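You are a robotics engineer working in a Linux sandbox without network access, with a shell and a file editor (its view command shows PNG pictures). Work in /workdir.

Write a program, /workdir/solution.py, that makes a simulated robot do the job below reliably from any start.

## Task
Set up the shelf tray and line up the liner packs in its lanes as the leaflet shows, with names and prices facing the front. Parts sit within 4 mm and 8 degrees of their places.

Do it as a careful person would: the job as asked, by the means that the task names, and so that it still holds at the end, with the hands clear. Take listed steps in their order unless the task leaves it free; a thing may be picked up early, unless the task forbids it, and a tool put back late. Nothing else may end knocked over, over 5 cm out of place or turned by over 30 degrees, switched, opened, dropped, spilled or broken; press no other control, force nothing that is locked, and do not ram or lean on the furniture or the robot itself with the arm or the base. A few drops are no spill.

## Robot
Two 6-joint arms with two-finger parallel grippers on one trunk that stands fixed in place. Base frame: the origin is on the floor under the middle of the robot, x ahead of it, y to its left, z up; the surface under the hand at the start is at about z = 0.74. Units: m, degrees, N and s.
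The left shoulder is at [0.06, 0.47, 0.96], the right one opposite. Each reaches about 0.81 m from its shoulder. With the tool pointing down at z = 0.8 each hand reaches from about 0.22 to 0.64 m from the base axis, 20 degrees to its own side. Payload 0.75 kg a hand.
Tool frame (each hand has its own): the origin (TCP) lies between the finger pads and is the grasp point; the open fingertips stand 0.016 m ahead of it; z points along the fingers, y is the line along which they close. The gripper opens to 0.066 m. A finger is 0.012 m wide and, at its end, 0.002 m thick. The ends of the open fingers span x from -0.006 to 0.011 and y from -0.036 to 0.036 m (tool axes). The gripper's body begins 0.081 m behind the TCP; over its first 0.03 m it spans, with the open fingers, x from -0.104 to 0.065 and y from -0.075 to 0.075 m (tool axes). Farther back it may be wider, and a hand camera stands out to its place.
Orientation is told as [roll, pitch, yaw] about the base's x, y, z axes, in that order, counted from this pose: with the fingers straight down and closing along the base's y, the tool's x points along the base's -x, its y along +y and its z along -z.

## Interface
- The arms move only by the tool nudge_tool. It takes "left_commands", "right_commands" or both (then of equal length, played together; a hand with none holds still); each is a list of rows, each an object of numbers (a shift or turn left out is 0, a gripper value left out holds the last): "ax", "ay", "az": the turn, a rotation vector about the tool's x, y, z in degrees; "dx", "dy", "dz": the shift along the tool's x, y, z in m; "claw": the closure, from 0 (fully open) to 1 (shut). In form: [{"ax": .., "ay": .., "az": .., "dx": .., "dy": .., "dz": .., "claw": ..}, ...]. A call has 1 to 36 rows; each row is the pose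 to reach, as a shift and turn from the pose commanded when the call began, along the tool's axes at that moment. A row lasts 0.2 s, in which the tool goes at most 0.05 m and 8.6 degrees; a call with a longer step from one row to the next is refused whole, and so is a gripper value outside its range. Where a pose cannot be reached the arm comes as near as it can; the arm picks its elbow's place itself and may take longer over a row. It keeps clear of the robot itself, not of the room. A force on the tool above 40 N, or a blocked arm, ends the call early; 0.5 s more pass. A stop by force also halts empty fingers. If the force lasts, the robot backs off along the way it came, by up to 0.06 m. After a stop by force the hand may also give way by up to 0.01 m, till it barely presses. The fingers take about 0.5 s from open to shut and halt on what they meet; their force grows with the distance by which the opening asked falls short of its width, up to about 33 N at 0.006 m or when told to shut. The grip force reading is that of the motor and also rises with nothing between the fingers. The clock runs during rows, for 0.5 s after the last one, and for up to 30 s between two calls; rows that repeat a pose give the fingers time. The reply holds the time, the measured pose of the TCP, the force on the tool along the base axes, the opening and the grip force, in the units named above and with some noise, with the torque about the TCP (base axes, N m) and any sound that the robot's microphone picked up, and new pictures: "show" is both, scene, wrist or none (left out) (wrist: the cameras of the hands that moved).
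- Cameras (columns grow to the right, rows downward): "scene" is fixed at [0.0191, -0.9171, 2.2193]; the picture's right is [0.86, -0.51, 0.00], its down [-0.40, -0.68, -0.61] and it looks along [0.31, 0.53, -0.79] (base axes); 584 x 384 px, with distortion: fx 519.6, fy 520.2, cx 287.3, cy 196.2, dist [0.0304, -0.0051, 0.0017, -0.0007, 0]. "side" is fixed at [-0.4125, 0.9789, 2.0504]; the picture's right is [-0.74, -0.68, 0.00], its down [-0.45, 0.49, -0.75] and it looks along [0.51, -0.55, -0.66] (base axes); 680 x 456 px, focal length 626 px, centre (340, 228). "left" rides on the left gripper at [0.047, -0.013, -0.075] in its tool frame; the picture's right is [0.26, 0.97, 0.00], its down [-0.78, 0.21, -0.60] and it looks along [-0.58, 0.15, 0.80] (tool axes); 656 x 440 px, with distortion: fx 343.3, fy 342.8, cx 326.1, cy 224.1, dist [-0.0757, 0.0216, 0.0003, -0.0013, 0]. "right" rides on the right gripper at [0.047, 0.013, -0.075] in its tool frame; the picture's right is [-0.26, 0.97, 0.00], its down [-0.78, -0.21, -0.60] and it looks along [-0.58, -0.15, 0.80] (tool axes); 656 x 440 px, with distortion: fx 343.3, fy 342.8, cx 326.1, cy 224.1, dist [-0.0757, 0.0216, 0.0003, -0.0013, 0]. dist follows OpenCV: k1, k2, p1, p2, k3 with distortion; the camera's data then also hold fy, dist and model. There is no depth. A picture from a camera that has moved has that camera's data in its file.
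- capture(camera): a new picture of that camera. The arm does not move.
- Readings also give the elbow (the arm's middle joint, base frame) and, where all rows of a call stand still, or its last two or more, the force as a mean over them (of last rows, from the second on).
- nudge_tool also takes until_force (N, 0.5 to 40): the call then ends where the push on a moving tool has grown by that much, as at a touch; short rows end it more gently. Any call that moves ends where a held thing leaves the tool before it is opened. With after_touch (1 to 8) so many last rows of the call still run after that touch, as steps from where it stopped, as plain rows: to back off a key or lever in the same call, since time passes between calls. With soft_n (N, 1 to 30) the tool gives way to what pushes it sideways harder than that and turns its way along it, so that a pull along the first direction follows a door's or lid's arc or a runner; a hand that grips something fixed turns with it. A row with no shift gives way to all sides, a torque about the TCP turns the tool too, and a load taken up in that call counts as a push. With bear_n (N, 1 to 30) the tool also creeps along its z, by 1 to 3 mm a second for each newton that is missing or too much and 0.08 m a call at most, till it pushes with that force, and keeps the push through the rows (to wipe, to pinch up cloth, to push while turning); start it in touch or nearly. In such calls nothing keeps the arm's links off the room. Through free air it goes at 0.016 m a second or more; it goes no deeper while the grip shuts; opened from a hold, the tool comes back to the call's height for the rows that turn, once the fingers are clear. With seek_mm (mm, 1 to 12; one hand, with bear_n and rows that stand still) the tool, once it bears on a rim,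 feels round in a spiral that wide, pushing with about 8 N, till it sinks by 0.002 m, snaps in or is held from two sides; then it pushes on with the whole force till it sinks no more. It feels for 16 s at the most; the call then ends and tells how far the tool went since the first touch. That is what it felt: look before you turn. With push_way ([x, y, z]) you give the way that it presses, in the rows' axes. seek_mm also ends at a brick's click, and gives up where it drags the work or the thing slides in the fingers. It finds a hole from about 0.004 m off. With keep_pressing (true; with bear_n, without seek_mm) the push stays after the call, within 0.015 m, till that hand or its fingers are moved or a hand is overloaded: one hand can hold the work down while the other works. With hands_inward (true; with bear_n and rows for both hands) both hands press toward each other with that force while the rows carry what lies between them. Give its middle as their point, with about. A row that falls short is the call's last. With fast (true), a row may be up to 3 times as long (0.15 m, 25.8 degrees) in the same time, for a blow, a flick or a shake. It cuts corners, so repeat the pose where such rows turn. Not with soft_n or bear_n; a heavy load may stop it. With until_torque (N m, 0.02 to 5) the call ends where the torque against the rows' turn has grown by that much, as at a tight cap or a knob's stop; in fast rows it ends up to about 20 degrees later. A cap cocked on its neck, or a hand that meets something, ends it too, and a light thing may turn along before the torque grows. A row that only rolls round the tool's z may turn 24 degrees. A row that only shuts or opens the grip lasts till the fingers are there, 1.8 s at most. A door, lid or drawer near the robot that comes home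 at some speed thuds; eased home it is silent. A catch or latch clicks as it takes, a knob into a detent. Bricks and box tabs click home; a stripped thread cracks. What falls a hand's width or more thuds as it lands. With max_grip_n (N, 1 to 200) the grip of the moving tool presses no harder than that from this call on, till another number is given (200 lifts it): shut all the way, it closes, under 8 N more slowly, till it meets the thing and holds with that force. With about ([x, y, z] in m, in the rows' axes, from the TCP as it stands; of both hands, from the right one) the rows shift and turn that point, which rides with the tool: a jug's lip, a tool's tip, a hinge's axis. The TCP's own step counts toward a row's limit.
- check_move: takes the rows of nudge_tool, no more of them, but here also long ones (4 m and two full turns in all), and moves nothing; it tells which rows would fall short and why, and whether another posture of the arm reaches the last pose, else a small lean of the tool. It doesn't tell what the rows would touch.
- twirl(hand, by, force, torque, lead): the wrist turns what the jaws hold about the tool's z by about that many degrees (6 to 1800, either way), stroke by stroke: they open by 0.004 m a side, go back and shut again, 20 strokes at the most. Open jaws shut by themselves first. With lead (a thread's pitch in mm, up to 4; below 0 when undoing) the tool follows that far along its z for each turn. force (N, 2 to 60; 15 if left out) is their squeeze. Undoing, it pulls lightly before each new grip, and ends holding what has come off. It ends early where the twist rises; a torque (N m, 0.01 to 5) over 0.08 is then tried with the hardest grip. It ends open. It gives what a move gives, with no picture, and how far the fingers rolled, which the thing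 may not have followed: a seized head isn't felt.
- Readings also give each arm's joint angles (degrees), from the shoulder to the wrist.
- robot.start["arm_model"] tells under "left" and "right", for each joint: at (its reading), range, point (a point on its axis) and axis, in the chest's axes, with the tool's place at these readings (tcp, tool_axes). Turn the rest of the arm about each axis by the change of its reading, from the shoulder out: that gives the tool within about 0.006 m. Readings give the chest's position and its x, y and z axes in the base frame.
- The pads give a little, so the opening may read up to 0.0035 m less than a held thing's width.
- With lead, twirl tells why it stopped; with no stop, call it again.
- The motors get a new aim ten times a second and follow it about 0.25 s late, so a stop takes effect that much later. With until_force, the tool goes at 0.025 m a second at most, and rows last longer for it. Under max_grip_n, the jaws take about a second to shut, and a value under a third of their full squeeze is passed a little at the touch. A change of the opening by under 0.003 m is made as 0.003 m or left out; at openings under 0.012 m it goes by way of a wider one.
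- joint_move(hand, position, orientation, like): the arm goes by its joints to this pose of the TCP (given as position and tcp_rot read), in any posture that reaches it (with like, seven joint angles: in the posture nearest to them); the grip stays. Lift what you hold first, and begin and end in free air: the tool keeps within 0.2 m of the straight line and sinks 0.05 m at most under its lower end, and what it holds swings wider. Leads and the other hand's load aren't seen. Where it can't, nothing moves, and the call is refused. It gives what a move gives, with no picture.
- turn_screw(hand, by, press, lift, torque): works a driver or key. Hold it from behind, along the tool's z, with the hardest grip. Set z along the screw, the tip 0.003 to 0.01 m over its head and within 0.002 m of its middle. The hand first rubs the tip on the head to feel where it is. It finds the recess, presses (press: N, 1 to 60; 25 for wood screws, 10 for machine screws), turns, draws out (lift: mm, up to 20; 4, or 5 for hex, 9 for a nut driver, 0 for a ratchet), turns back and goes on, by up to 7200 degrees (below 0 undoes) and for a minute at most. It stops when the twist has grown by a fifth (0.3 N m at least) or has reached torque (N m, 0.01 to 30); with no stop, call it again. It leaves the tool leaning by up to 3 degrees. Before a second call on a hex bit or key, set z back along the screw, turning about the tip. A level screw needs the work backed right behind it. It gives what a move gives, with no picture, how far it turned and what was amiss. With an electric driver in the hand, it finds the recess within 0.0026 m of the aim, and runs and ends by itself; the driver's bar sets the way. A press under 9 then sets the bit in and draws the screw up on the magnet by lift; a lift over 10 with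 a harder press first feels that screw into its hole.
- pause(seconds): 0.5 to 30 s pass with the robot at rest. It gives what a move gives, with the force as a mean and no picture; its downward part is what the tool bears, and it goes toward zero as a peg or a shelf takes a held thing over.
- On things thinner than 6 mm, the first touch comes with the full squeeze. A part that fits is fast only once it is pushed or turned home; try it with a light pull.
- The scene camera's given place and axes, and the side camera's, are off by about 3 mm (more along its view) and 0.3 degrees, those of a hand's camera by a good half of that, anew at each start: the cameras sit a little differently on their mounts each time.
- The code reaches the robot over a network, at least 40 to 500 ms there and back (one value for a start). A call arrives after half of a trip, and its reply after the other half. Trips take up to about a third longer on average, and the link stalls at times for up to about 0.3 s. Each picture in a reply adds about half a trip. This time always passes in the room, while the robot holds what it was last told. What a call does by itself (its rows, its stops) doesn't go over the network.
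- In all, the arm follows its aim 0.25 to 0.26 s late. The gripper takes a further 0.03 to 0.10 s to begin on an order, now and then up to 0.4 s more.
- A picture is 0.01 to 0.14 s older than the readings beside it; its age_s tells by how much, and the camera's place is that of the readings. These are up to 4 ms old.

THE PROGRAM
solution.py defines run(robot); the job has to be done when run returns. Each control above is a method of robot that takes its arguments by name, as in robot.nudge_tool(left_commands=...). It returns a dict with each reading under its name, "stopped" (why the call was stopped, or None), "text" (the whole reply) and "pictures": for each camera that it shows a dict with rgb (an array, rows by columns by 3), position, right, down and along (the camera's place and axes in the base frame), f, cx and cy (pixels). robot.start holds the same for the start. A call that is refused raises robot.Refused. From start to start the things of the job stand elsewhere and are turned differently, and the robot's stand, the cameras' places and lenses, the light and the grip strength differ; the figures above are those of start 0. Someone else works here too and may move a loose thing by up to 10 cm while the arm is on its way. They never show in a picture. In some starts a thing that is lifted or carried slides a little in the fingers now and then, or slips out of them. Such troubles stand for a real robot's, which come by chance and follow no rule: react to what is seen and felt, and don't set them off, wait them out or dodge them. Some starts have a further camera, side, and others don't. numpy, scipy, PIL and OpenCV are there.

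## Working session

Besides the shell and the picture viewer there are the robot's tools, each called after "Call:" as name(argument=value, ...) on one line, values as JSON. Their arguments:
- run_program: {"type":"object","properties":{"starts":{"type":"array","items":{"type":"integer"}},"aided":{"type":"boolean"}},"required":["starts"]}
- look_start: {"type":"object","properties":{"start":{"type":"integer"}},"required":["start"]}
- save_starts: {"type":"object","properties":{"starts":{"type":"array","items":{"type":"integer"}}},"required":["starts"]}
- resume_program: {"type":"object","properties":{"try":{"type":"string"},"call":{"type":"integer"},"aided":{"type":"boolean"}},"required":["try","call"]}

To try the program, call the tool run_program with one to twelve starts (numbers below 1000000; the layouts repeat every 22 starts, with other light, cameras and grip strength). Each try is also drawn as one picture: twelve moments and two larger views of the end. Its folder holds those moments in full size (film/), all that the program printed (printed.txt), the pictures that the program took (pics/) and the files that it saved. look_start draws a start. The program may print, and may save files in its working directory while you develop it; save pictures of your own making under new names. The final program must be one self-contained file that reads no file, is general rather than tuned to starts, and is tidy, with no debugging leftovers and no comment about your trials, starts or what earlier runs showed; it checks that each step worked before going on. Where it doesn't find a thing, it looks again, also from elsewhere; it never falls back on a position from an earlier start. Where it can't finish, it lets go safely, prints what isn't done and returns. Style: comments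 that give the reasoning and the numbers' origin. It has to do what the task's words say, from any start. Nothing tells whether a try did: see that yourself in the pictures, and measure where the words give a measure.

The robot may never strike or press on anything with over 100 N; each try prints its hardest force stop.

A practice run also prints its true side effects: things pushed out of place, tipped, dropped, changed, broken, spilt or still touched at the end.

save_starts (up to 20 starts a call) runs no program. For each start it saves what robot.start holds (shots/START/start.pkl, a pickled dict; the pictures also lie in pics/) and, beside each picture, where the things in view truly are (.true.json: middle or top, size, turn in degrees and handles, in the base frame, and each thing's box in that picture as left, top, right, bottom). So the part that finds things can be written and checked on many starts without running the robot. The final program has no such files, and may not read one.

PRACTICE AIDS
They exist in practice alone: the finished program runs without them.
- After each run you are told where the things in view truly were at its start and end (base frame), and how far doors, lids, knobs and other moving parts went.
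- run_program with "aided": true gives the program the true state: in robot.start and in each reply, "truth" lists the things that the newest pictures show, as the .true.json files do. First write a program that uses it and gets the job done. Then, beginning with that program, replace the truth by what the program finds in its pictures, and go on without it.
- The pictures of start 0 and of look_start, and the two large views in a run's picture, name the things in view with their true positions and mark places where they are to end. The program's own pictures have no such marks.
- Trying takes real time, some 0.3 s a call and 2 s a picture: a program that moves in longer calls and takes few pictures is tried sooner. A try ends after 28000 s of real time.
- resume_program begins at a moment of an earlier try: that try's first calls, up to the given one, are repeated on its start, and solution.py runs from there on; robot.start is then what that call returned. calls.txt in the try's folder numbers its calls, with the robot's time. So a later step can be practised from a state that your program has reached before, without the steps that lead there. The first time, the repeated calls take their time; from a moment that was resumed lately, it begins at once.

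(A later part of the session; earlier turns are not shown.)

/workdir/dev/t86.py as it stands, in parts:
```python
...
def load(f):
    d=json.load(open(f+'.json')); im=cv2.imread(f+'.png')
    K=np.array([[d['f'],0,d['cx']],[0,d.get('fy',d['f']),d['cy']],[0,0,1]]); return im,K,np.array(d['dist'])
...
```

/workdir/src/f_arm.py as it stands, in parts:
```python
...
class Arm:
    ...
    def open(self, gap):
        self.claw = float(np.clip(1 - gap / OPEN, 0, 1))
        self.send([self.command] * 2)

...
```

```bash
cd /workdir && sed -n 451,906p src/g_job.py
```

```text
        grid = itertools.product(range(-120, 61, 45), range(165, 391, 45), range(0, 360, 90), rests)
        poses = [pack.resting(self.mat.world() @ flat(x * MM, y * MM, 0, yaw), rest) for x, y, yaw, rest in grid]
        return self.free(pack, poses, 14 * MM, keep_off)

    def route(self, part, place, movable):
        """Plans a part's way to its place, with the stops where it may be set down to be taken anew."""
        if part.rest():     # a fallen pack is first stood up on the mat, if need be by way of an end
            return self.plan(part, self.spots(part), self.spots(part, {4, 5, part.rest()}), movable)
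        if part.is_pack:
            lanes = [self.tray.T @ flat(-70 * MM, y * MM, FLOOR * MM, -90) for y in (LANE / 2, -LANE / 2)]
            stops = self.free(part, lanes, 5 * MM) + self.spots(part)
        else:
            slots = [T for p in self.places if p is not place and KINDS[p.kind][0] == KINDS[part.kind][0] for T in p.poses()]
            stops = self.free(part, slots, 1 * MM)
        return self.plan(part, place.poses(place.entry), stops, movable)

    def plan(self, part, goals, stops, movable):
        """The first leg of the cheapest way to a goal, over at most two stops: (cost, arm, grip, destination).

        Movable packs may be in the hand's way at the start, at the cost of setting them aside.
        """
        G, cost = grips(part)
        poses = [part.world()] + goals + stops
        effort = np.array([[self.effort(arm, T @ G) + cost / 2 for arm in self.arms] for T in poses])
        checked = set()
        while True:
            # The cost of going on from each pose with no further leg, with one and with two.
            onward = [np.r_[np.inf, np.zeros(len(goals)), np.full(len(stops), np.inf)]]
            for _ in range(2):
                by_grip = (effort + onward[-1][:, None, None]).min(0)
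                onward.append(np.minimum(onward[-1], np.r_[np.inf, (effort[1:] + by_grip).min((1, 2)) + STOP]))
            legs, a = [], 0
            while not 0 < a <= len(goals):
                total = effort[a] + effort + onward.pop()[:, None, None]
                b, i, k = np.unravel_index(total.argmin(), total.shape)
                if total[b, i, k] == np.inf:
                    return np.inf, None, None, None
                legs.append((total[b, i, k], a, b, i, k))
                a = b
            # Room for the hand takes long to check, so that is only done along the best way, till one holds.
            new = {(p, k) for _, a, b, _, k in legs for p in (a, b)} - checked
            if not new:
                total, _, b, i, k = legs[0]
                return total, self.arms[i], G[k], poses[b]
            checked |= new
            for p, k in new:
                hand = self.hand_at(self.arms[0], part, poses[p], G[k])
                found = self.blockers(hand, part, poses[p])
                effort[p, :, k] += sum(ASIDE if p == 0 and thing in movable else np.inf for thing in found)
                packs = [thing for thing in self.parts if thing.is_pack and thing is not part and thing not in found]
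                effort[p, :, k] += 0.5 * (2.5 - clearance(hand[:2], packs, 2.5 * MM) / MM)      # a brush shifts a pack

    def next_leg(self, place):
        """The next move toward filling a place: (part, arm, grip, destination). A pack in the way goes first."""
        loose = [p for p in self.parts if p not in [other.part for other in self.places]]
        choice = [place.part] if place.part else [p for p in loose if p.kind == place.kind]
        if not choice:
            self.searched = False
            raise Stuck(f"no {place.kind} is to be seen")
        movable = [p for p in loose if p.is_pack]
        while True:
            part, (cost, arm, G, goal) = min(((p, self.route(p, place, movable)) for p in choice), key=lambda o: o[1][0])
            if cost == np.inf:
                for doubted in loose:       # it, or a pack that seems in the way, may have been seen wrongly
                    if doubted.is_pack or doubted in choice:
                        self.forget(doubted)
                raise Stuck(f"the {place.kind} is out of reach")
            hand = self.hand_at(arm, part, part.world(), G)
            found = self.blockers(hand, part, part.world())
            if not found:
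                place.part = part
                return part, arm, G, goal
            for pack in found:
                cost, arm, G, goal = self.plan(pack, self.spots(pack, {pack.rest()}, hand), [], [])
                if cost < np.inf:
                    return pack, arm, G, goal
            movable = [p for p in movable if p not in found]

    # ------------------------------------------------------------ moving the tray

    def drag_tray(self, goal, handles, squeeze):
        """Slides the tray to a pose with the hand at one of these tool poses (tray frame), watched by the other."""
        start = self.tray.T
        arm, handle = next(((arm, G) for arm, G in self.easiest(handles, start, goal)
                            if clearance(arm.hand(start @ G, 0.03)[2:], self.things(), 4 * MM) >= 4 * MM), (None, None))
        if arm is None:
            raise Stuck("the tray is out of reach")
        G = handle
        self.park(arm.other)
        arm.open(24 * MM if squeeze else OPEN)
        self.travel(arm, arm.joints(shift(z=LIFT) @ start @ G))
        swept = arm.limbs(arm.joints(start @ G)) + arm.limbs(arm.joints(goal @ G))
        self.check_tray(arm.other, swept)
        beside = self.tray.T @ shift(0 if squeeze else -8 * MM) @ G
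        arm.settle(shift(z=0.02) @ beside, TIP[None], 1 * MM)
        if arm.settle(beside, TIP[None], 1.5 * MM, pace=8 * MM):
            if squeeze:
                arm.shut(FIRM)
            # The pushing hand can't take back an overshoot, so it covers ever less of what is left, with a look between.
            # The last leg is still 13 mm: over a few millimetres the tray sticks until the soft arm lets it jump.
            for short in (0, 0) if squeeze else (0.06, 0.028, 0.013, 0, 0, 0):
                left = difference(self.tray.T, goal)
                if np.linalg.norm(left[:2]) > 4 * MM if squeeze else left[0] > short + 2.5 * MM:
                    if not self.drag(arm, goal @ shift(-short), G):
                        break
                    self.check_tray(arm.other, swept, again=True)
                    G = inv(self.tray.T) @ arm.tool.T
                    G[2, 3] = handle[2, 3]
            # Take the strain out of the arm before letting go.
            arm.drag = np.zeros(6)
            arm.send([arm.q - play(arm.side, arm.q)[0]] * 2)
        if squeeze:
            arm.open(24 * MM)
        else:
            arm.line(shift(-5 * MM) @ arm.tool.T)
        arm.lift(LIFT)
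        self.check_tray(arm.other, swept, again=True)

    def drag(self, arm, goal, G):
        """Leads the tray with the tool at G in it. Its friction holds the soft joints back, which is made up for."""
        start, way = self.tray.T, difference(self.tray.T, goal)
        legs = int(np.linalg.norm(way[:3]) / 0.025) + 1
        for share in np.arange(1, legs + 1) / legs:
            aim = start @ step(way * share) @ G
            if not arm.line(aim, pace=8 * MM, learn=False):
                break
            aim[2, 3] += np.clip(arm.tool.T[2, 3] - aim[2, 3], -3 * MM, 3 * MM)      # else the fingers bear on the mat
            arm.drag += np.clip(0.7 * (arm.q - arm.joints(aim)), -1.5, 1.5)
        T = arm.tool.T @ inv(G)
        self.tray.T = flat(*T[:2, 3], MAT_TOP, yaw_of(T))
        return not arm.stop

    def check_tray(self, arm, keep_off=(), again=False):
        """Measures the tray from up to three viewpoints; again, first from where the camera is."""
        eyes = []
        for k in range(-again, 3):
            view = arm.view() if k < 0 else self.look(arm, self.tray_points(), 0.27, lambda s: 3 * (1 + s[:, 2]),
                                                      avoid=eyes, keep_off=keep_off)
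            if self.see_tray(view, arm):
                return
            eyes.append(view.eye())
        raise Stuck("the tray isn't to be seen")

    def pull_tray(self):
        """No hand reaches the back slot where the tray stands, so it is drawn nearer by the middle divider's rails."""
        goal = self.home @ shift(-PULL)
        handles = np.array([grip((-0.1, 0, 9 * MM), tilt, 0, flip) for tilt in (-16, -22, -28) for flip in (0, 180)])
        for _ in range(3):
            if np.abs(difference(goal, self.tray.T) / (0.008, 0.012, 1, 1, 1, 5 * DEG)).max() < 1:
                return
            self.drag_tray(goal, handles, squeeze=True)
        raise Stuck("the tray doesn't come nearer")

    def push_tray(self):
        """Both open fingertips against the front rails push the tray back to where it stood, without turning it."""
        handles = np.array([grip((-0.149, 0, 8 * MM), tilt, 0, flip) for tilt in (-4, -8, -12, -16) for flip in (0, 180)])
        for near in (4, 4, 4, 10, 25):      # mm; the parts' places go with the tray, so near is good enough
            if difference(self.home, self.tray.T)[0] > -near * MM:
                return
            self.drag_tray(self.home, handles, squeeze=False)
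        raise Stuck("the tray doesn't go back")

    # ------------------------------------------------------------ moving a part

    def grasp(self, arm, part, G):
        """Closes the fingers on a part. Returns whether it is between them; if not, the hand is up again."""
        self.park(arm.other)
        if arm.claw:
            arm.open(OPEN)
        # Someone may have moved it meanwhile. From over the grip, the camera sees a pack well but a plate edge on.
        upright_pack = part.is_pack and not part.rest()
        if upright_pack:
            self.travel(arm, arm.joints(shift(z=LIFT) @ part.world() @ G))
        if not (upright_pack and self.measure(arm.view(), arm, part) or self.check(arm, part)):
            return False
        T, span = part.world() @ G, part.span(G)
        self.travel(arm, arm.joints(shift(z=LIFT) @ T))
        gaps = np.linspace(OPEN, span + 3 * MM, 4) if part.is_pack else (24 * MM, 14 * MM, 8 * MM)
        gap = next((gap for gap in gaps if not self.blockers(arm.hand(T, gap), part, part.world(), 1.5 * MM)), gaps[-1])
        arm.open(gap)
        top = apply(part.world(), part.shape.corners)[:, 2].max()
        there = arm.settle(shift(z=top + 10 * MM - apply(T, TIP)[2]) @ T, TIP[None], np.clip((gap - span) / 4, 1 * MM, 2 * MM))
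        if there and upright_pack and T[2, 0] > -0.35:       # unless the camera's view is grazing
            there = self.measure(arm.view(), arm, part) and np.linalg.norm(difference(T, part.world() @ G)[:3]) < 5 * MM
        there = there and arm.settle(T, TIP[None], 1.5 * MM, pace=8 * MM)
        held = inv(arm.tool.T) @ part.world()
        if there:
            arm.shut(GENTLE if part.is_pack else FIRM)
        if not (there and arm.grips(span)):
            arm.open(gap)
            arm.rise()
            if part.rest() or there and part.is_pack:       # it is gone, or lies otherwise than it seemed
                self.forget(part)
            return False
        # The fingers turn the part's faces square to them and centre it, but tip a pack by only a fifth of their lean.
        face = np.abs(G[:3, 1]).argmax()
        normal = unit(G[face, :3] * (0.8, 1, 0.8))
        held = shift(*TIP) @ pose(turn(np.cross(held[:3, face], normal), 1 / DEG)) @ shift(*-TIP) @ held
        held[1, 3] += (TIP - apply(held, part.height / 2 * Z)) @ normal / normal[1]
        arm.origin = part.world()
        part.T, part.parent, part.shape, arm.held = held, arm.tool, SHAPES[part.kind, False], part
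        return True

    def put(self, arm, part, goal):
        """Sets the held part down at a pose in the tray or on the mat, and lets go."""
        base, watcher = self.base_under(goal), arm.other
        goal = Frame(inv(base.world()) @ goal, base)

        def tool(height, aside=(0, 0)):
            return shift(z=height) @ goal.world() @ shift(*aside) @ inv(part.T)

        def watched(views):
            """The other hand's camera measures the tray, and a held plate against it."""
            return any(self.see_tray(view, watcher) and self.measure(view, watcher, part) for view in views)

        # Pressing carries the soft arm outward. That helps a plate over its slot's near edge but jams it on the far one.
        inward = 1.2 * MM * unit(apply(inv(goal.world()), arm.shoulder)[:2]) * (not part.is_pack)
        low, aside = arm.limbs(arm.joints(tool(0)))[:7], inward
        for attempt in range(6):
            if not (attempt and arm.command_known):     # after a stop by force, the approach begins anew
                self.travel(arm, arm.joints(tool(LIFT)))
            if arm.held is None or self.dropped(arm):
                return
            if part.is_pack:
                view = arm.view()
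                if base is self.tray and not self.see_tray(view, arm) and attempt:
                    self.check_tray(watcher, low)
                self.measure(view, arm, part)
                arm.settle(tool(0.07), part.ends(), 1.5 * MM)
            else:
                arm.line(tool(0.035))
                watched(self.views_of(watcher, part, low))
            unpressed = part.T
            if arm.command_known:
                arm.settle(tool(0.017, aside), part.ends(), 0.7 * MM, pace=8 * MM)
            if arm.command_known:
                arm.line(tool(-PRESS.get(part.kind, 4 * MM), aside), pace=4 * MM, learn=False)
            if self.dropped(arm):
                return
            if not part.is_pack:
                watched([watcher.view()])
            # On a rail a plate would stand 12 mm high, and beside one 6 mm to the side.
            miss = arm.miss(tool(0), part.ends())
            across = miss @ goal.world()[:3, 1] * (not part.is_pack)
            # A pack that stops a little high time and again has slid down in the fingers.
            high = 16 * MM if part.is_pack and attempt > 1 else 7 * MM
            if np.abs(miss[:, 2]).max() < high and np.abs(across).max() < 3 * MM:
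                return self.release(arm, part, goal.world())
            if not part.is_pack:        # the next aim is away from the end that stayed high and from the side it slid to
                away = np.clip([(miss[1, 2] - miss[0, 2]) / 12, across.mean() / 3], -0.7 * MM, 0.7 * MM)
                aside = np.clip(aside - away, -2 * MM, 2 * MM)
            arm.line(tool(LIFT if part.is_pack else 0.03))
            part.T = unpressed      # pressing also bends the wrist, which looks like a turn in the fingers
        raise Stuck(f"the {part.kind} doesn't go down")

    def release(self, arm, part, T):
        """Lets go of a part that should now stand at T, and looks where it does."""
        arm.open(arm.gap + RELEASE.get(part.kind, 4 * MM))
        arm.held, self.unseen = None, part
        part.put(T, self.tray if self.base_under(T) is self.tray else None)
        arm.line(shift(z=0.024) @ arm.tool.T, pace=5 * MM, learn=False)
        arm.lift(LIFT - 0.024)
        arm.rise()
        if part.is_pack:
            self.check(arm, part)
            return
        place = next((p for p in self.places if p.part is part), None)
        self.check(arm.other, part, [arm.other.view()], place)
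        # A divider has rails only at its ends. One end up on a rail and toward the camera can look as if it were in.
        if part.kind == "divider" and place and place.filled():
            self.park(arm.other)
            self.check(arm, part, place=place)

    def push(self, place, arm, G):
        """Pushes a pack back into its place with both fingertips, which also square it."""
        part, back = place.part, shift(*-7 * MM * place.world()[:3, 1])
        touch = part.world() @ G
        self.park(arm.other)
        # A push can't be taken back. The first one stops well short and tells exactly where the fingers meet the pack.
        for short in (3 * MM, 0, 0):
            if place.offset(part)[1] > -short - SNUG:
                continue
            aim = place.world() @ shift(place.offset(part)[0], CREEP - short)
            arm.open(SPREAD)
            self.travel(arm, arm.joints(shift(z=LIFT) @ back @ touch))
            arm.line(shift(z=0.04) @ back @ touch)
            if arm.settle(back @ touch, TIP[None], 1.5 * MM, pace=8 * MM):
                arm.line(touch, pace=4 * MM)
                arm.line(aim @ inv(part.world()) @ touch, pace=3 * MM)
                touch = arm.tool.T
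                part.put(aim, self.tray)
                arm.line(back @ touch)
            arm.lift(LIFT)
            if not self.check(arm, part):
                return

    def slide(self, part, goal, arm, G):
        """Shifts a pack in the tray by some millimetres, held by its top only: a deeper finger has no room."""
        way, goal = inv(part.world()) @ goal, Frame(inv(self.tray.T) @ goal, self.tray)
        if self.grasp(arm, part, G):
            # The way to go was measured against the tray; where it starts, the hand's own camera tells best.
            aim = goal.world().copy()
            if np.linalg.norm(difference(aim, arm.origin @ way)[:2]) < 5 * MM:
                aim[:2, 3] = (arm.origin @ way)[:2, 3]
            arm.settle(shift(z=1 * MM) @ aim @ inv(part.T), part.ends(), 0.7 * MM, pace=4 * MM)
            self.release(arm, part, part.world())

    def coax(self, part, goal, arm, G):
        """Drags a hemmed-in pack by pressing on its top with about 8 N. It follows the fingers only roughly."""
        self.park(arm.other)
        arm.open(SPREAD)
        self.travel(arm, arm.joints(shift(z=0.03) @ part.world() @ G))
        if arm.settle(shift(z=8 * MM) @ part.world() @ G, TIP[None], 1.5 * MM, pace=8 * MM):
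            over = arm.tool.T
            # Pressing carries the soft arm outward, and the pack with it, by 2.5 mm.
            way = difference(over, goal @ shift(y=-2.5 * MM) @ inv(part.world()) @ over)
            # One path down, across and up, since a new one would start from the reading and so ease the pressure.
            moves = [(0, 5), (0, 12), (0, 16), (0, 16), (0.25, 16), (0.5, 16), (0.75, 16), (1, 16), (1, 16), (1, 13), (1, 10), (1, 0)]
            arm.follow(np.array([arm.joints(shift(z=-down * MM) @ over @ step(way * share)) for share, down in moves]), learn=False)
            part.put(part.world() @ step(difference(part.world(), goal) / 2), self.tray)
        arm.rise()
        self.check(arm, part)

    def line_up(self, place):
        """Brings a pack the last millimetres: sideways in the fingers where they have room, then back by pushing."""
        def way_to(goal, tools, gap, room, approach=np.eye(4)):
            T = part.world()
            return next(((arm, G) for arm, G in self.easiest(tools, T, goal)
                         if not self.blockers(arm.hand(T @ approach @ G, gap), part, T, room)), None)

        for enough in (1.8, 2.2, 2.6, 3):       # mm aside; less is asked each time, as every touch is also a risk
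            if place.filled(enough + 0.4) or not place.nearly_filled():
                return
            part = place.part
            aside, behind = place.offset(part)[:2]
            pusher = way_to(place.world(), pushers(part), SPREAD, 1.5 * MM, shift(y=-7 * MM))
            goal = place.world() @ place.entry if pusher else place.world()
            if pusher and abs(aside) < enough * MM and behind < -SNUG:
                self.push(place, *pusher)
            elif holder := way_to(goal, grips(part, shallow=True)[0], part.thickness + 3 * MM, -1.5 * MM):
                self.slide(part, goal, *holder)
            elif dragger := way_to(goal, draggers(part), SPREAD, 0, shift(z=-3 * MM)):
                self.coax(part, goal, *dragger)
            for arm in self.arms:       # another try had better be in another pose
                arm.whim += 0.2

    def carry(self, part, arm, G, goal):
        """Picks a part up and sets it down at a pose."""
        goal = inv(self.tray.T) @ goal
        if self.grasp(arm, part, G):
            arm.line(shift(z=0.02) @ arm.tool.T, pace=6 * MM, learn=False)      # slowly out of the stand
            if not self.dropped(arm):
                arm.lift(LIFT - 0.02)
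            if not self.dropped(arm):
                self.put(arm, part, self.tray.T @ goal)
        else:
            for arm in self.arms:       # the next grip had better be another one
                arm.whim += 0.7

    def free_hands(self):
        """After a step that failed: sets down what is held, if need be right below, and lifts the hands."""
        for arm in self.arms:
            if arm.held and not self.dropped(arm):
                try:
                    self.put(arm, arm.held, arm.origin)
                except (Stuck, self.robot.Refused):
                    if arm.held:
                        arm.line(shift(z=MAT_TOP - arm.held.world()[2, 3]) @ arm.tool.T, pace=5 * MM, learn=False)
                        arm.open(min(arm.gap + 10 * MM, OPEN))
                        self.forget(arm.held)
            arm.rise()

    def insist(self, action, *arguments):
        """Does a step; if it gets stuck, frees the hands and tries it twice more, in other poses."""
        for whim in (0, 1.5, 4):
            for arm in self.arms:
                arm.whim = whim
            try:
                return action(*arguments)
            except (Stuck, self.robot.Refused) as error:
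                trouble = error
                self.free_hands()
        raise trouble

    def fill(self, place):
        """Brings a part to its place and sees that it sits there."""
        if place.part and place.part is self.unseen:        # an earlier try got stuck before its look
            self.inspect([place])
        for _ in range(10):
            if place.filled():
                return
            if not self.searched:
                self.survey()
            if not place.nearly_filled():
                self.carry(*self.next_leg(place))
            if place.nearly_filled():
                self.line_up(place)
                if place.filled(6):     # a near miss doesn't hold up the rest; the next look over comes back to it
                    return
        if not place.filled():
            raise Stuck(f"the {place.kind} doesn't come to sit in its place")

    def complete(self, places):
        """Fills places in their order, then looks them over, since a hand may have brushed what was in before."""
        for _ in range(4):
            for place in places:
                self.insist(self.fill, place)
            self.insist(self.inspect, places[4:])       # packs hide and hem in the back plate and the dividers
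            if all(place.filled() for place in places):
                return

    def inspect(self, places):
        """Measures the parts in these places anew."""
        arm = self.arms[bool(self.tray.T[1, 3] < 0)]
        self.park(arm.other)
        self.check_tray(arm)
        for place in places:
            if place.part:
                self.check(arm, place.part, place=place)

    def prepare(self):
        self.locate_tray()
        self.home = self.tray.T
        self.mat.put(self.tray.T @ shift(2 * MM))
        for arm in self.arms:
            self.insist(self.calibrate, arm)
        self.insist(self.survey)

    def assemble(self):
        self.prepare()
        self.insist(self.pull_tray)
        self.complete(self.places[:-3])
        # Going back shifts a pack by up to 1 mm and takes the rear ones out of reach, so a loose fit is mended first.
        loose = [place for place in self.places if place.nearly_filled() and not place.filled(2.7)]
        for place in loose:
            self.insist(self.line_up, place)
        if loose:
            self.complete(self.places[:-3])
        self.insist(self.push_tray)     # by its front rails, while these are still empty
        self.complete(self.places)


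def run(robot):
    job = Job(robot)
    try:
        job.assemble()
    except (Stuck, robot.Refused) as trouble:
        print(f"Not finished: {trouble}.")
    try:
        job.free_hands()
        for arm in job.arms:
            job.park(arm)
    except (Stuck, robot.Refused) as trouble:
        print(f"The hands aren't back at rest: {trouble}.")
    open_places = [place.kind for place in job.places if not place.filled()]
    print(f"Not in place: {', '.join(open_places)}." if open_places else "All parts are in their places.")
```

```bash
cd /workdir && cat dev/harness.py | head -150; grep -n "" runs/044_start91/say.txt | sed -n 1,200p | cut -c1-200 | grep -n -i -E "forget|survey|found|reach|stuck" | head -40
```

```text
# ================================================================ dev harness
import pickle, time, os, glob, traceback
np.set_printoptions(precision=1, suppress=True, linewidth=200)
def mmdeg(x): return np.r_[np.asarray(x)[:3]/MM,np.asarray(x)[3:]/DEG]
class EndOfLog(BaseException): pass
class Logged:
    """Wraps the robot: replays the first calls from a log, records the rest."""
    def __init__(s, robot, replay=None, n=0):
        s.robot=robot; s.log=[]; s.old=[]; s.Refused=robot.Refused if robot else type('Refused',(Exception,),{})
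        if replay:
            d=pickle.load(open(f'/workdir/runs/{replay}/log.pkl','rb')); s.start=s.thaw(d[0][2]); s.old=d[1:n+1]; s.log=[d[0]]
        else:
            s.start=robot.start; s.log=[('start',{},s.freeze(robot.start))]
        s.last=s.start
    def freeze(s,r):
        return dict(r,text=r.get('text','')[-700:] if r.get('stopped') or 'sound' in r.get('text','') else '',pictures={k:dict(p,rgb=cv2.imencode('.png',np.asarray(p['rgb']))[1]) for k,p in r.get('pictures',{}).items()})
    def thaw(s,r): return dict(r,pictures={k:dict(p,rgb=cv2.imdecode(p['rgb'],1)) for k,p in r['pictures'].items()})
    def __getattr__(s,name):
        def call(**kw):
            k=len(s.log)-1
            if k<len(s.old):
                n0,kw0,r=s.old[k]
                if n0!=name or set(kw0)!=set(kw) or any(len(kw0[a])!=len(kw[a]) for a in kw if a.endswith('commands')): print('REPLAY DIVERGES at',k+1,n0,name); raise EndOfLog
                s.log.append(s.old[k]); r=s.thaw(r); s.last=dict(s.last,**r); return r
            if s.robot is None: raise EndOfLog
            r=getattr(s.robot,name)(**kw); s.log.append((name,kw,s.freeze(r))); s.last=dict(s.last,**r)
            if r.get('stopped'): say('!! stopped:',r['stopped'][:110])
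            for line in r['text'].split('\n'):
                if 'sound' in line or 'short' in line or 'reach' in line: say('!!',line[:150])
            return r
        return call
DEV=dict(robot=None,quiet=0,draw=None)
def main(r): real_run(r)
real_run=globals().get('run')
def ncall(): return len(DEV['robot'].log)-1
def say(*a):
    if ncall()>=DEV['quiet']:
        if DEV.get('file'):
            with open('say.txt','a') as f: print(f'[{ncall()}]',*a,file=f)
        if not DEV.get('file') or str(a[0]).startswith(('FORGET','FREE HANDS after S','!!')): print(f'[{ncall()}]',*a,flush=True)
def brief(a):
    if isinstance(a,Arm): return a.name[0].upper()
    if isinstance(a,(Part,Place)): return a.kind+str(np.r_[a.world()[:3,3]/MM,yaw_of(a.world())].round().astype(int).tolist()).replace(' ','')
    return None
def spy(cls,name,after=None,before=None):
    f=getattr(cls,name)
    def g(self,*a,**k):
        if before: before(self,*a,**k)
        r=f(self,*a,**k)
        if after: after(r,self,*a,**k)
        return r
    setattr(cls,name,g)
def truth_of(part):
    c=apply(part.world(),part.height/2*Z); T=[t for t in DEV['robot'].last.get('truth',[]) if part.kind.split()[-1] in t['name']]
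    if not T: return ''
    t=min(T,key=lambda t:np.linalg.norm(t['centre']-c)); return f"true-est {(t['centre']-c)/MM} yaw {t['yaw']} tilt {t['tilt']}"
def fit_done(r,self,view,things,scene,frame,prior,least=.6):
    what=things[0].kind if isinstance(things[0],Part) else 'tray' if len(things)==1 else 'fingers'
    say(f'    fit {what} {"ok" if self.good else "BAD"} {self.share:.2f} n={self.count} moved',mmdeg(self.moved),'sd',mmdeg(np.sqrt(np.diag(self.covariance)))) if DEV.get('fits') or (not self.good and DEV.get('bad')) else None
    if DEV['draw'] and ncall()>=DEV['quiet']: DEV['draw'](view,self,what)
spy(Fit,'__init__',fit_done)
spy(Job,'locate_tray',lambda r,s: say('tray at',s.tray.T[:2,3]/MM,yaw_of(s.tray.T)))
spy(Job,'calibrate',lambda r,s,a: say('calibrated',a.name,a.errors[:6],a.errors[6:9]/MM,'mount',mmdeg(difference(camera_mount(a.side),a.mount))))
spy(Job,'survey',lambda r,s,*a,**k: say('survey ->',len(s.parts),'missing',s.missing()))
spy(Job,'drag_tray',lambda r,s,goal,*a,**k: say('tray off goal by',mmdeg(difference(goal,s.tray.T))))
spy(Job,'measure',lambda r,s,v,arm,p: say('   measure',arm.name[0],r,brief(p),'held' if p.parent in[a.tool for a in s.arms] else '',truth_of(p)) if DEV.get('more') or not r else None)
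def grip_text(G): return f'tip {apply(G,TIP)/MM} tilt {np.degrees(np.arctan2(G[0,2],-G[2,2])):.0f} lean {np.degrees(np.arcsin(G[2,1])):.0f} cam {G[2,0]:.1f}'
spy(Job,'grasp',before=lambda s,arm,p,G: say('grasp',brief(arm),brief(p),grip_text(G)),after=lambda r,s,arm,p,G: say('  picked',r,'gap',round(arm.gap/MM,1)) if DEV.get('more') or not r else None)
spy(Job,'put',before=lambda s,arm,p,g: say(' put at',(inv(s.tray.T)@g)[:3,3]/MM,grip_text(inv(p.T))))
spy(Job,'release',lambda r,s,arm,p,T: say('  released',brief(p),truth_of(p) if p in s.parts else 'LOST'))
def fill_done(r,s,pl):
    if ncall()>DEV.get('fill0',0): say('DONE',pl.kind,mmdeg(pl.offset(pl.part)),truth_rel(pl),'t',DEV['robot'].last['time'])
spy(Job,'fill',fill_done,lambda s,pl: DEV.update(fill0=ncall()))
spy(Arm,'line',lambda r,s,T,*a,**k: say('      line',s.name[0],'z %.0f'%((apply(T,TIP)[2]-MAT_TOP)/MM),'miss',s.miss(T,TIP)/MM,rotvec(s.tool.T[:3,:3]@T[:3,:3].T)/DEG,'F',DEV['robot'].last[s.name+'_force']) if DEV.get('lines') else None)
def dev_run(robot,main,replay=None,n=0,**opts):
    DEV.update(opts); DEV['robot']=r=Logged(robot,replay,n); DEV['quiet']=opts.get('quiet',n); t0=time.process_time()
    try: main(r)
    except EndOfLog: print('end of log')
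    except Exception: traceback.print_exc(file=__import__('sys').stdout)
    finally:
        print('calls',ncall(),'time',r.last['time'],'cpu',round(time.process_time()-t0))
        if robot: pickle.dump(r.log,open('log.pkl','wb')); pickle.dump(DEV.get('meas',[]),open('meas.pkl','wb'))
def save_cal(job): pickle.dump([(a.errors,a.doubt,a.mount) for a in job.arms]+[job.home],open('cal.pkl','wb'))
def save_fit(view,fit,what):
    im=(255*(np.clip(view.rgb[...,::-1],0,255)/255.)**0.7).astype('uint8').copy(); o=fit.outline
    T=fit.frame.T; fit.frame.T=fit.start@step(fit.moved)
    if len(o.thing):
        m=o.misfit() if hasattr(o,'edge') and len(o.edge)==len(o.thing) else None
        for i,p in enumerate(view.project(o.points())):
            c=(0,255,255) if m is None else ((0,255,0) if abs(m[i])<1.2 and o.clarity[i]>0.3 else (0,0,255))
            cv2.circle(im,tuple(np.round(p*16).astype(int)),14,c,-1,cv2.LINE_AA,4)
    fit.frame.T=T; cv2.putText(im,f'{what} {fit.share:.2f} {fit.count}',(5,40),0,.7,(0,255,255),2)
    DEV['nfit']=DEV.get('nfit',0)+1; os.makedirs('fits',exist_ok=True); cv2.imwrite(f'fits/{ncall():04d}_{DEV["nfit"]:03d}_{what.replace(" ","")}.jpg',im)
ARM_STATE='errors doubt mount bias drag claw command command_known q gap'.split()
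def checkpoint(job):
    if any(a.held for a in job.arms): return
    d=dict(arms=[{k:getattr(a,k) for k in ARM_STATE} for a in job.arms],tray=job.tray.T,mat=job.mat.world(),home=job.home,
           parts=[(p.kind,p.world(),p.parent is job.tray,p.shape is SHAPES[p.kind,True]) for p in job.parts],
           places=[job.parts.index(p.part) if p.part else None for p in job.places])
    os.makedirs('states',exist_ok=True); pickle.dump(d,open(f'states/{ncall()}.pkl','wb'))
def restore(r,run,n):
    """The job as it stood after call n of a try."""
    job=Job(r); d=pickle.load(open(f'/workdir/runs/{run}/states/{n}.pkl','rb'))
    r.log=pickle.load(open(f'/workdir/runs/{run}/log.pkl','rb'))[:n+1]
    for a,s in zip(job.arms,d['arms']): a.__dict__.update(s); a.tool.T=a.pose_at(a.q)
    job.tray.T,job.home=d['tray'],d['home']; job.mat.put(d['mat']); job.searched=True
    for kind,T,inside,standing in d['parts']:
        p=Part(kind,T,standing); p.put(T,job.tray if inside else None); job.parts.append(p)
    for p,k in zip(job.places,d['places']): p.part=None if k is None else job.parts[k]
    return job
spy(Job,'prepare',lambda r,s: save_cal(s))
def inspected(r,s,places):
    for pl in places:
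        if pl.part: say('INSPECT',pl.kind,pl.filled(),mmdeg(pl.offset(pl.part)),truth_rel(pl))
spy(Job,'inspect',inspected)
spy(Job,'free_hands',before=lambda s: say('FREE HANDS after '+repr(__import__('sys').exc_info()[1])))
spy(Job,'forget',before=lambda s,p: say('FORGET',brief(p),'held' if p in[a.held for a in s.arms] else ''))
def truth_rel(pl):
    # the true offset of the nearest thing of that kind from the place, in the tray's frame, from the newest pictures
    seen={};tray=None
    for n,kw,r in DEV['robot'].log[::-1]:
        if not r.get('pictures') or not r.get('truth'): continue
        tray=tray or next((t for t in r['truth'] if 'tray' in t['name']),None)
        if not tray: continue
        T=flat(*tray['centre'][:2],MAT_TOP,tray['yaw']+90)@pl.T; c=apply(T,KINDS[pl.kind][2]*MM/2*Z)
        for t in r['truth']:
            if pl.kind.split()[-1] in t['name'] and np.linalg.norm(t['centre']-c)<.02: return f"TRUE {(T[:3,:3].T@(t['centre']-c))/MM} yaw {t['yaw']} tilt {t['tilt']}"
    return ''
for _n in ('fill','pull_tray','push_tray','prepare','inspect'): spy(Job,_n,lambda r,s,*a: checkpoint(s))
def snapshot(job):
    tag=lambda p: 'tray' if p.parent is job.tray else None if p.parent is None else [a.tool for a in job.arms].index(p.parent)
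    return dict(arms=[{k:getattr(a,k) for k in ('errors','mount','q','gap')} for a in job.arms],tray=job.tray.T,mat=job.mat.world(),home=job.home,
                parts=[(p.kind,p.T,tag(p),p.shape is SHAPES[p.kind,True]) for p in job.parts],places=[job.parts.index(p.part) if p.part in job.parts else None for p in job.places])
def m0(s,v,arm,p=None): DEV.setdefault('meas',[]).append(dict(call=ncall(),arm=s.arms.index(arm),part=s.parts.index(p) if p in s.parts else None,before=snapshot(s),by=__import__('sys')._getframe(2).f_code.co_name))
def m1(r,s,v,arm,p=None): DEV['meas'][-1].update(ok=bool(r),tray=s.tray.T,T=p.world() if p else None)
spy(Job,'measure',m1,m0); spy(Job,'see_tray',m1,m0)

spy(Job,'push',before=lambda s,pl,arm,G: say('push',arm.name,mmdeg(pl.offset(pl.part)),grip_text(G)))
for _n in ('slide','coax'): spy(Job,_n,before=lambda s,p,g,arm,G,_n=_n: say(_n,arm.name,grip_text(G),[mmdeg(pl.offset(p)) for pl in s.places if pl.part is p]))
def go_on(run,n):
    def main(r):
        job=restore(r,run,n)
        try:
            if not any(p.part for p in job.places): job.insist(job.pull_tray)
            if not job.places[12].part: job.complete(job.places[:-3]); job.insist(job.push_tray)
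            job.complete(job.places)
        except Stuck as e: print('STUCK',e)
        job.free_hands()
22:22:[70] survey -> 15 missing []
75:75:[401] FORGET plain pack[659,158,748,-86] 
77:77:[405] survey -> 15 missing []
78:78:[405] FORGET rose pack[659,264,748,-96] 
79:79:[405] FORGET rose pack[553,369,748,-91] 
80:80:[405] FORGET rose pack[448,158,748,-97] 
81:81:[405] FORGET rose pack[553,137,748,172] 
82:82:[405] FORGET plain pack[640,103,784,-84] 
83:83:[405] FREE HANDS after Stuck('the plain pack is out of reach')
84:84:[434] survey -> 15 missing []
85:85:[434] FORGET plain pack[640,104,784,-84] 
86:86:[434] FORGET rose pack[658,263,748,-96] 
87:87:[434] FORGET rose pack[552,138,748,174] 
88:88:[434] FORGET rose pack[447,157,748,-96] 
89:89:[434] FORGET rose pack[552,369,748,-90] 
90:90:[434] FREE HANDS after Stuck('the plain pack is out of reach')
91:91:[471] survey -> 15 missing []
```

```bash
cd /workdir && cat dev/off.py; cat dev/pics.py; ls runs/044_start91; ls runs/044_start91/states | head -50 | tr '\n' ' '; df -h /workdir | tail -1
```

```text
# offline helper: exec src + harness
exec(open('/workdir/dev/vz.py').read())
exec(open('/workdir/dev/harness.py').read())
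def load(run): return pickle.load(open(f'/workdir/runs/{run}/log.pkl','rb'))
def thaw(r): return Logged.thaw(None,r)
def calibrated(run):
    """A job after locate_tray and calibration, replayed."""
    r=Logged(None,run,10**6); DEV['robot']=r; DEV['quiet']=10**6
    job=Job(r); c=pickle.load(open('/workdir/dev/cal009.pkl' if run=='009_start0' else f'/workdir/runs/{run}/cal.pkl','rb'))
    job.tray.T=job.home=c[2]; job.mat.put(job.tray.T@shift(2*MM))
    for a,x in zip(job.arms,c): a.errors,a.doubt,a.mount=x
    return job,r
def views(job,log,a,b):
    for k in range(a,min(b,len(log))):
        n,kw,r=log[k]
        for arm in job.arms:
            if arm.name+'_position' in r: arm.read(r)
        if n=='capture' and kw['camera'] in('left','right'):
            arm=job.arms[kw['camera']=='right']; p=thaw(r)['pictures'][arm.name]
            arm.read_pose(shift(*-arm.camera_shift)@camera_pose(p)@inv(camera_mount(arm.side)))
            yield k,arm,arm.view(p)
def true_plates(job):
    T=job.home
    L=[('divider',38,-160,0),('divider',38,-210,0),('divider',38,-260,0),('back plate',38,-313.5,0),('fence',38,-370,0),('rose ticket',-132,-200,-90),('plain ticket',-132,-310,-90)]
    return [Part(k,T@flat(x*MM,y*MM,0,a)) for k,x,y,a in L]
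def commands(log):
    """(k, side, command rows in joints, q before, q after, reply)"""
    at={};q={}
    def rd(r,h,s): return solve(s,pose(Rotation.from_euler("xyz", r[h + "_tcp_rot"], degrees=True).as_matrix() @ DOWN,r[h+'_position']))
    for k,(n,kw,r) in enumerate(log):
        for h,s in (('left',1),('right',-1)):
            if h+'_position' not in r: continue
            new=rd(r,h,s)
            if n=='joint_move' and kw['hand']==h:
                at[h]=pose(Rotation.from_euler("xyz", kw['orientation'], degrees=True).as_matrix() @ DOWN,kw['position'])
            if n=='nudge_tool' and h+'_commands' in kw:
                Ts=[at[h]@step(np.array([row.get(c,0) for c in ("dx", "dy", "dz", "ax", "ay", "az")])*(1,1,1,DEG,DEG,DEG)) for row in kw[h+'_commands']]
                yield k,s,np.array([solve(s,at[h])]+[solve(s,T) for T in Ts]),q[h],new,r
                at[h]=Ts[-1] if not r['stopped'] else chain(s,new)[2]
            q[h]=new
def jac(s,q):
    T=chain(s,q)[2];J=[]
    for e in np.eye(6):
        U=chain(s,q+1e-4*e)[2];J.append(np.r_[U[:3,3]-T[:3,3],rotvec(U[:3,:3]@T[:3,:3].T)]/(1e-4*DEG))
    return np.array(J).T
def plot(x,y,c=None,title='',W=400,H=300):
    im=np.full((H,W,3),255,'uint8');x=np.asarray(x,float);y=np.asarray(y,float)
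    if not len(x): return im
    lo=np.array([x.min(),y.min()]);hi=np.array([x.max(),y.max()])+1e-9
    P=lambda a,b:(int(30+(a-lo[0])/(hi[0]-lo[0])*(W-40)),int(H-20-(b-lo[1])/(hi[1]-lo[1])*(H-45)))
    cv2.line(im,P(lo[0],0),P(hi[0],0),(200,200,200));cv2.line(im,P(0,lo[1]),P(0,hi[1]),(200,200,200))
    pal=[(255,0,0),(0,0,255),(0,160,0),(0,160,255),(200,0,200),(0,0,0)]
    for i in range(len(x)): cv2.circle(im,P(x[i],y[i]),2,pal[int(c[i])%6 if c is not None else 0],-1)
    cv2.putText(im,f'x {lo[0]:.2f}..{hi[0]:.2f}  y {lo[1]:.2f}..{hi[1]:.2f}',(30,H-4),0,.45,(0,0,0));cv2.putText(im,title,(60,14),0,.5,(0,0,0))
    return im
def torques(s,q,r):
    h='left' if s>0 else 'right'; J=jac(s,q); T=chain(s,q)[2]
    Jw=J[:3]+np.cross(J[3:].T,-HAND*T[:3,2]).T
    return np.r_[(Jw.T@r[h+'_force'])[:3],(J[3:].T@r[h+'_torque'])[3:]]
def at(run,n,state=None):
    """job restored from a checkpoint, arms at their readings of call n; returns job, log"""
    r=Logged(None,run,0); DEV['robot']=r; DEV['quiet']=10**6
    job=restore(r,run,state or n); log=load(run)
    return job,log
def view_at(job,log,n):
    k=max(k for k in range(n) if 'left_position' in log[k][2]); job.arms[0].read(log[k][2])
    return next(views(job,log,n,n+1))[1:]
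def meas(run): return pickle.load(open(f'/workdir/runs/{run}/meas.pkl','rb'))
def rebuild(log,m):
    """(job, arm, view, part) just before a logged measurement"""
    r=Logged.__new__(Logged); r.robot=None; r.log=log[:m['call']+1]; r.old=[]; r.Refused=Exception; r.start=r.last=thaw(log[0][2]); DEV['robot']=r; DEV['quiet']=10**6
    job=Job(r); d=m['before']
    for a,s in zip(job.arms,d['arms']): a.__dict__.update(s); a.tool.T=a.pose_at(a.q)
    job.tray.T,job.home=d['tray'],d['home']; job.mat.put(d['mat'])
    for kind,T,tag,standing in d['parts']:
        p=Part(kind,T,standing); p.parent=job.tray if tag=='tray' else None if tag is None else job.arms[tag].tool; job.parts.append(p)
        if tag in (0,1): job.arms[tag].held=p
    for p,k in zip(job.places,d['places']): p.part=None if k is None else job.parts[k]
    arm=job.arms[m['arm']]; k=max(k for k in range(m['call']+1) if log[k][0]=='capture' and log[k][1]['camera']==arm.name)
    job.truth=log[k][2]['truth']
    return job,arm,arm.view(thaw(log[k][2])['pictures'][arm.name]),None if m['part'] is None else job.parts[m['part']]
def true_of(job,part):
    c=apply(part.world(),part.height/2*Z); T=[t for t in job.truth if part.kind.split()[-1] in t['name']]
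    return min(T,key=lambda t:np.linalg.norm(t['centre']-c)) if T else None
def true_tray(job): return next((t for t in job.truth if 'tray' in t['name']),None)
# pics.py RUN cols scale calls... -> v/a.png
import sys,pickle,cv2,numpy as np
sys.path.insert(0,'/workdir'); from mont import mont
log=pickle.load(open(f'/workdir/runs/{sys.argv[1]}/log.pkl','rb')); ims=[];L=[]
for k in map(int,sys.argv[4:]):
    for n,p in log[k][2]['pictures'].items():
        im=cv2.imdecode(p['rgb'],1)[...,::-1]; ims.append((255*(im/255.)**0.75).astype('uint8')); L.append(f'{k} {n}')
mont(ims,'/workdir/v/a.png',int(sys.argv[2]),float(sys.argv[3]),L)
cal.pkl
calls.txt
film
film.png
log.pkl
meas.pkl
pics
printed.txt
say.txt
solution.py
states
146.pkl 211.pkl 237.pkl 265.pkl 316.pkl 350.pkl 384.pkl 565.pkl 643.pkl 693.pkl 70.pkl 746.pkl 816.pkl 838.pkl 864.pkl 89.pkl 891.pkl 920.pkl 947.pkl 976.pkl /dev/vda        252G   19G   63G  23% /
```

```bash
cd /workdir && python3 - <<'E'
import pickle
log=pickle.load(open('runs/044_start91/log.pkl','rb'))
for k in range(384,436):
    n,kw,r=log[k]
    if n=='capture':
        print(k,kw,[ (t['name'][:18],(t['centre']*1000).round().tolist(),t['yaw'],t['tilt']) for t in r['truth'] if 'pack' in t['name'] and t['centre'][0]>0.6 and t['centre'][1]<0.2])
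E
python3 dev/pics.py 044_start91 2 1 403 405
```

```text
Traceback (most recent call last):
  File "<stdin>", line 6, in <module>
AttributeError: 'list' object has no attribute 'round'. Did you mean: 'count'?
```

```bash
cd /workdir && python3 - <<'E'
import pickle,numpy as np
log=pickle.load(open('runs/044_start91/log.pkl','rb'))
for k in range(384,436):
    n,kw,r=log[k]
    if n=='capture':
        print(k,kw,[ (t['name'][:18],(np.array(t['centre'])*1000).round().tolist(),t['yaw'],t['tilt']) for t in r['truth'] if 'pack' in t['name'] and t['centre'][0]>0.6 and t['centre'][1]<0.2])
E

```

```text
384 {'camera': 'left'} [('plain liner pack', [658.0, 165.0, 778.0], -86.0, 0)]
387 {'camera': 'left'} [('plain liner pack', [658.0, 165.0, 778.0], -86.0, 0)]
391 {'camera': 'left'} [('plain liner pack', [651.0, 80.0, 778.0], -83.0, 0)]
395 {'camera': 'left'} [('plain liner pack', [651.0, 80.0, 778.0], -83.0, 0)]
397 {'camera': 'left'} [('plain liner pack', [651.0, 80.0, 778.0], -83.0, 0)]
399 {'camera': 'left'} [('plain liner pack', [651.0, 80.0, 778.0], -83.0, 0)]
401 {'camera': 'left'} [('plain liner pack', [651.0, 80.0, 778.0], -83.0, 0)]
403 {'camera': 'left'} [('plain liner pack', [651.0, 80.0, 778.0], -83.0, 0)]
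405 {'camera': 'left'} [('plain liner pack', [651.0, 80.0, 778.0], -83.0, 0)]
407 {'camera': 'left'} [('plain liner pack', [651.0, 80.0, 778.0], -83.0, 0)]
409 {'camera': 'left'} [('plain liner pack', [651.0, 80.0, 778.0], -83.0, 0)]
411 {'camera': 'left'} [('plain liner pack', [651.0, 80.0, 778.0], -83.0, 0)]
413 {'camera': 'left'} [('plain liner pack', [651.0, 80.0, 778.0], -83.0, 0)]
415 {'camera': 'left'} [('plain liner pack', [651.0, 80.0, 778.0], -83.0, 0)]
417 {'camera': 'left'} [('plain liner pack', [651.0, 80.0, 778.0], -83.0, 0)]
420 {'camera': 'left'} [('plain liner pack', [651.0, 80.0, 778.0], -83.0, 0)]
422 {'camera': 'left'} [('plain liner pack', [651.0, 80.0, 778.0], -83.0, 0)]
424 {'camera': 'right'} [('plain liner pack', [651.0, 80.0, 778.0], -83.0, 0)]
426 {'camera': 'right'} [('plain liner pack', [651.0, 80.0, 778.0], -83.0, 0)]
428 {'camera': 'left'} [('plain liner pack', [651.0, 80.0, 778.0], -83.0, 0)]
430 {'camera': 'left'} [('plain liner pack', [651.0, 80.0, 778.0], -83.0, 0)]
432 {'camera': 'left'} [('plain liner pack', [651.0, 80.0, 778.0], -83.0, 0)]
434 {'camera': 'left'} [('plain liner pack', [651.0, 80.0, 778.0], -83.0, 0)]
```

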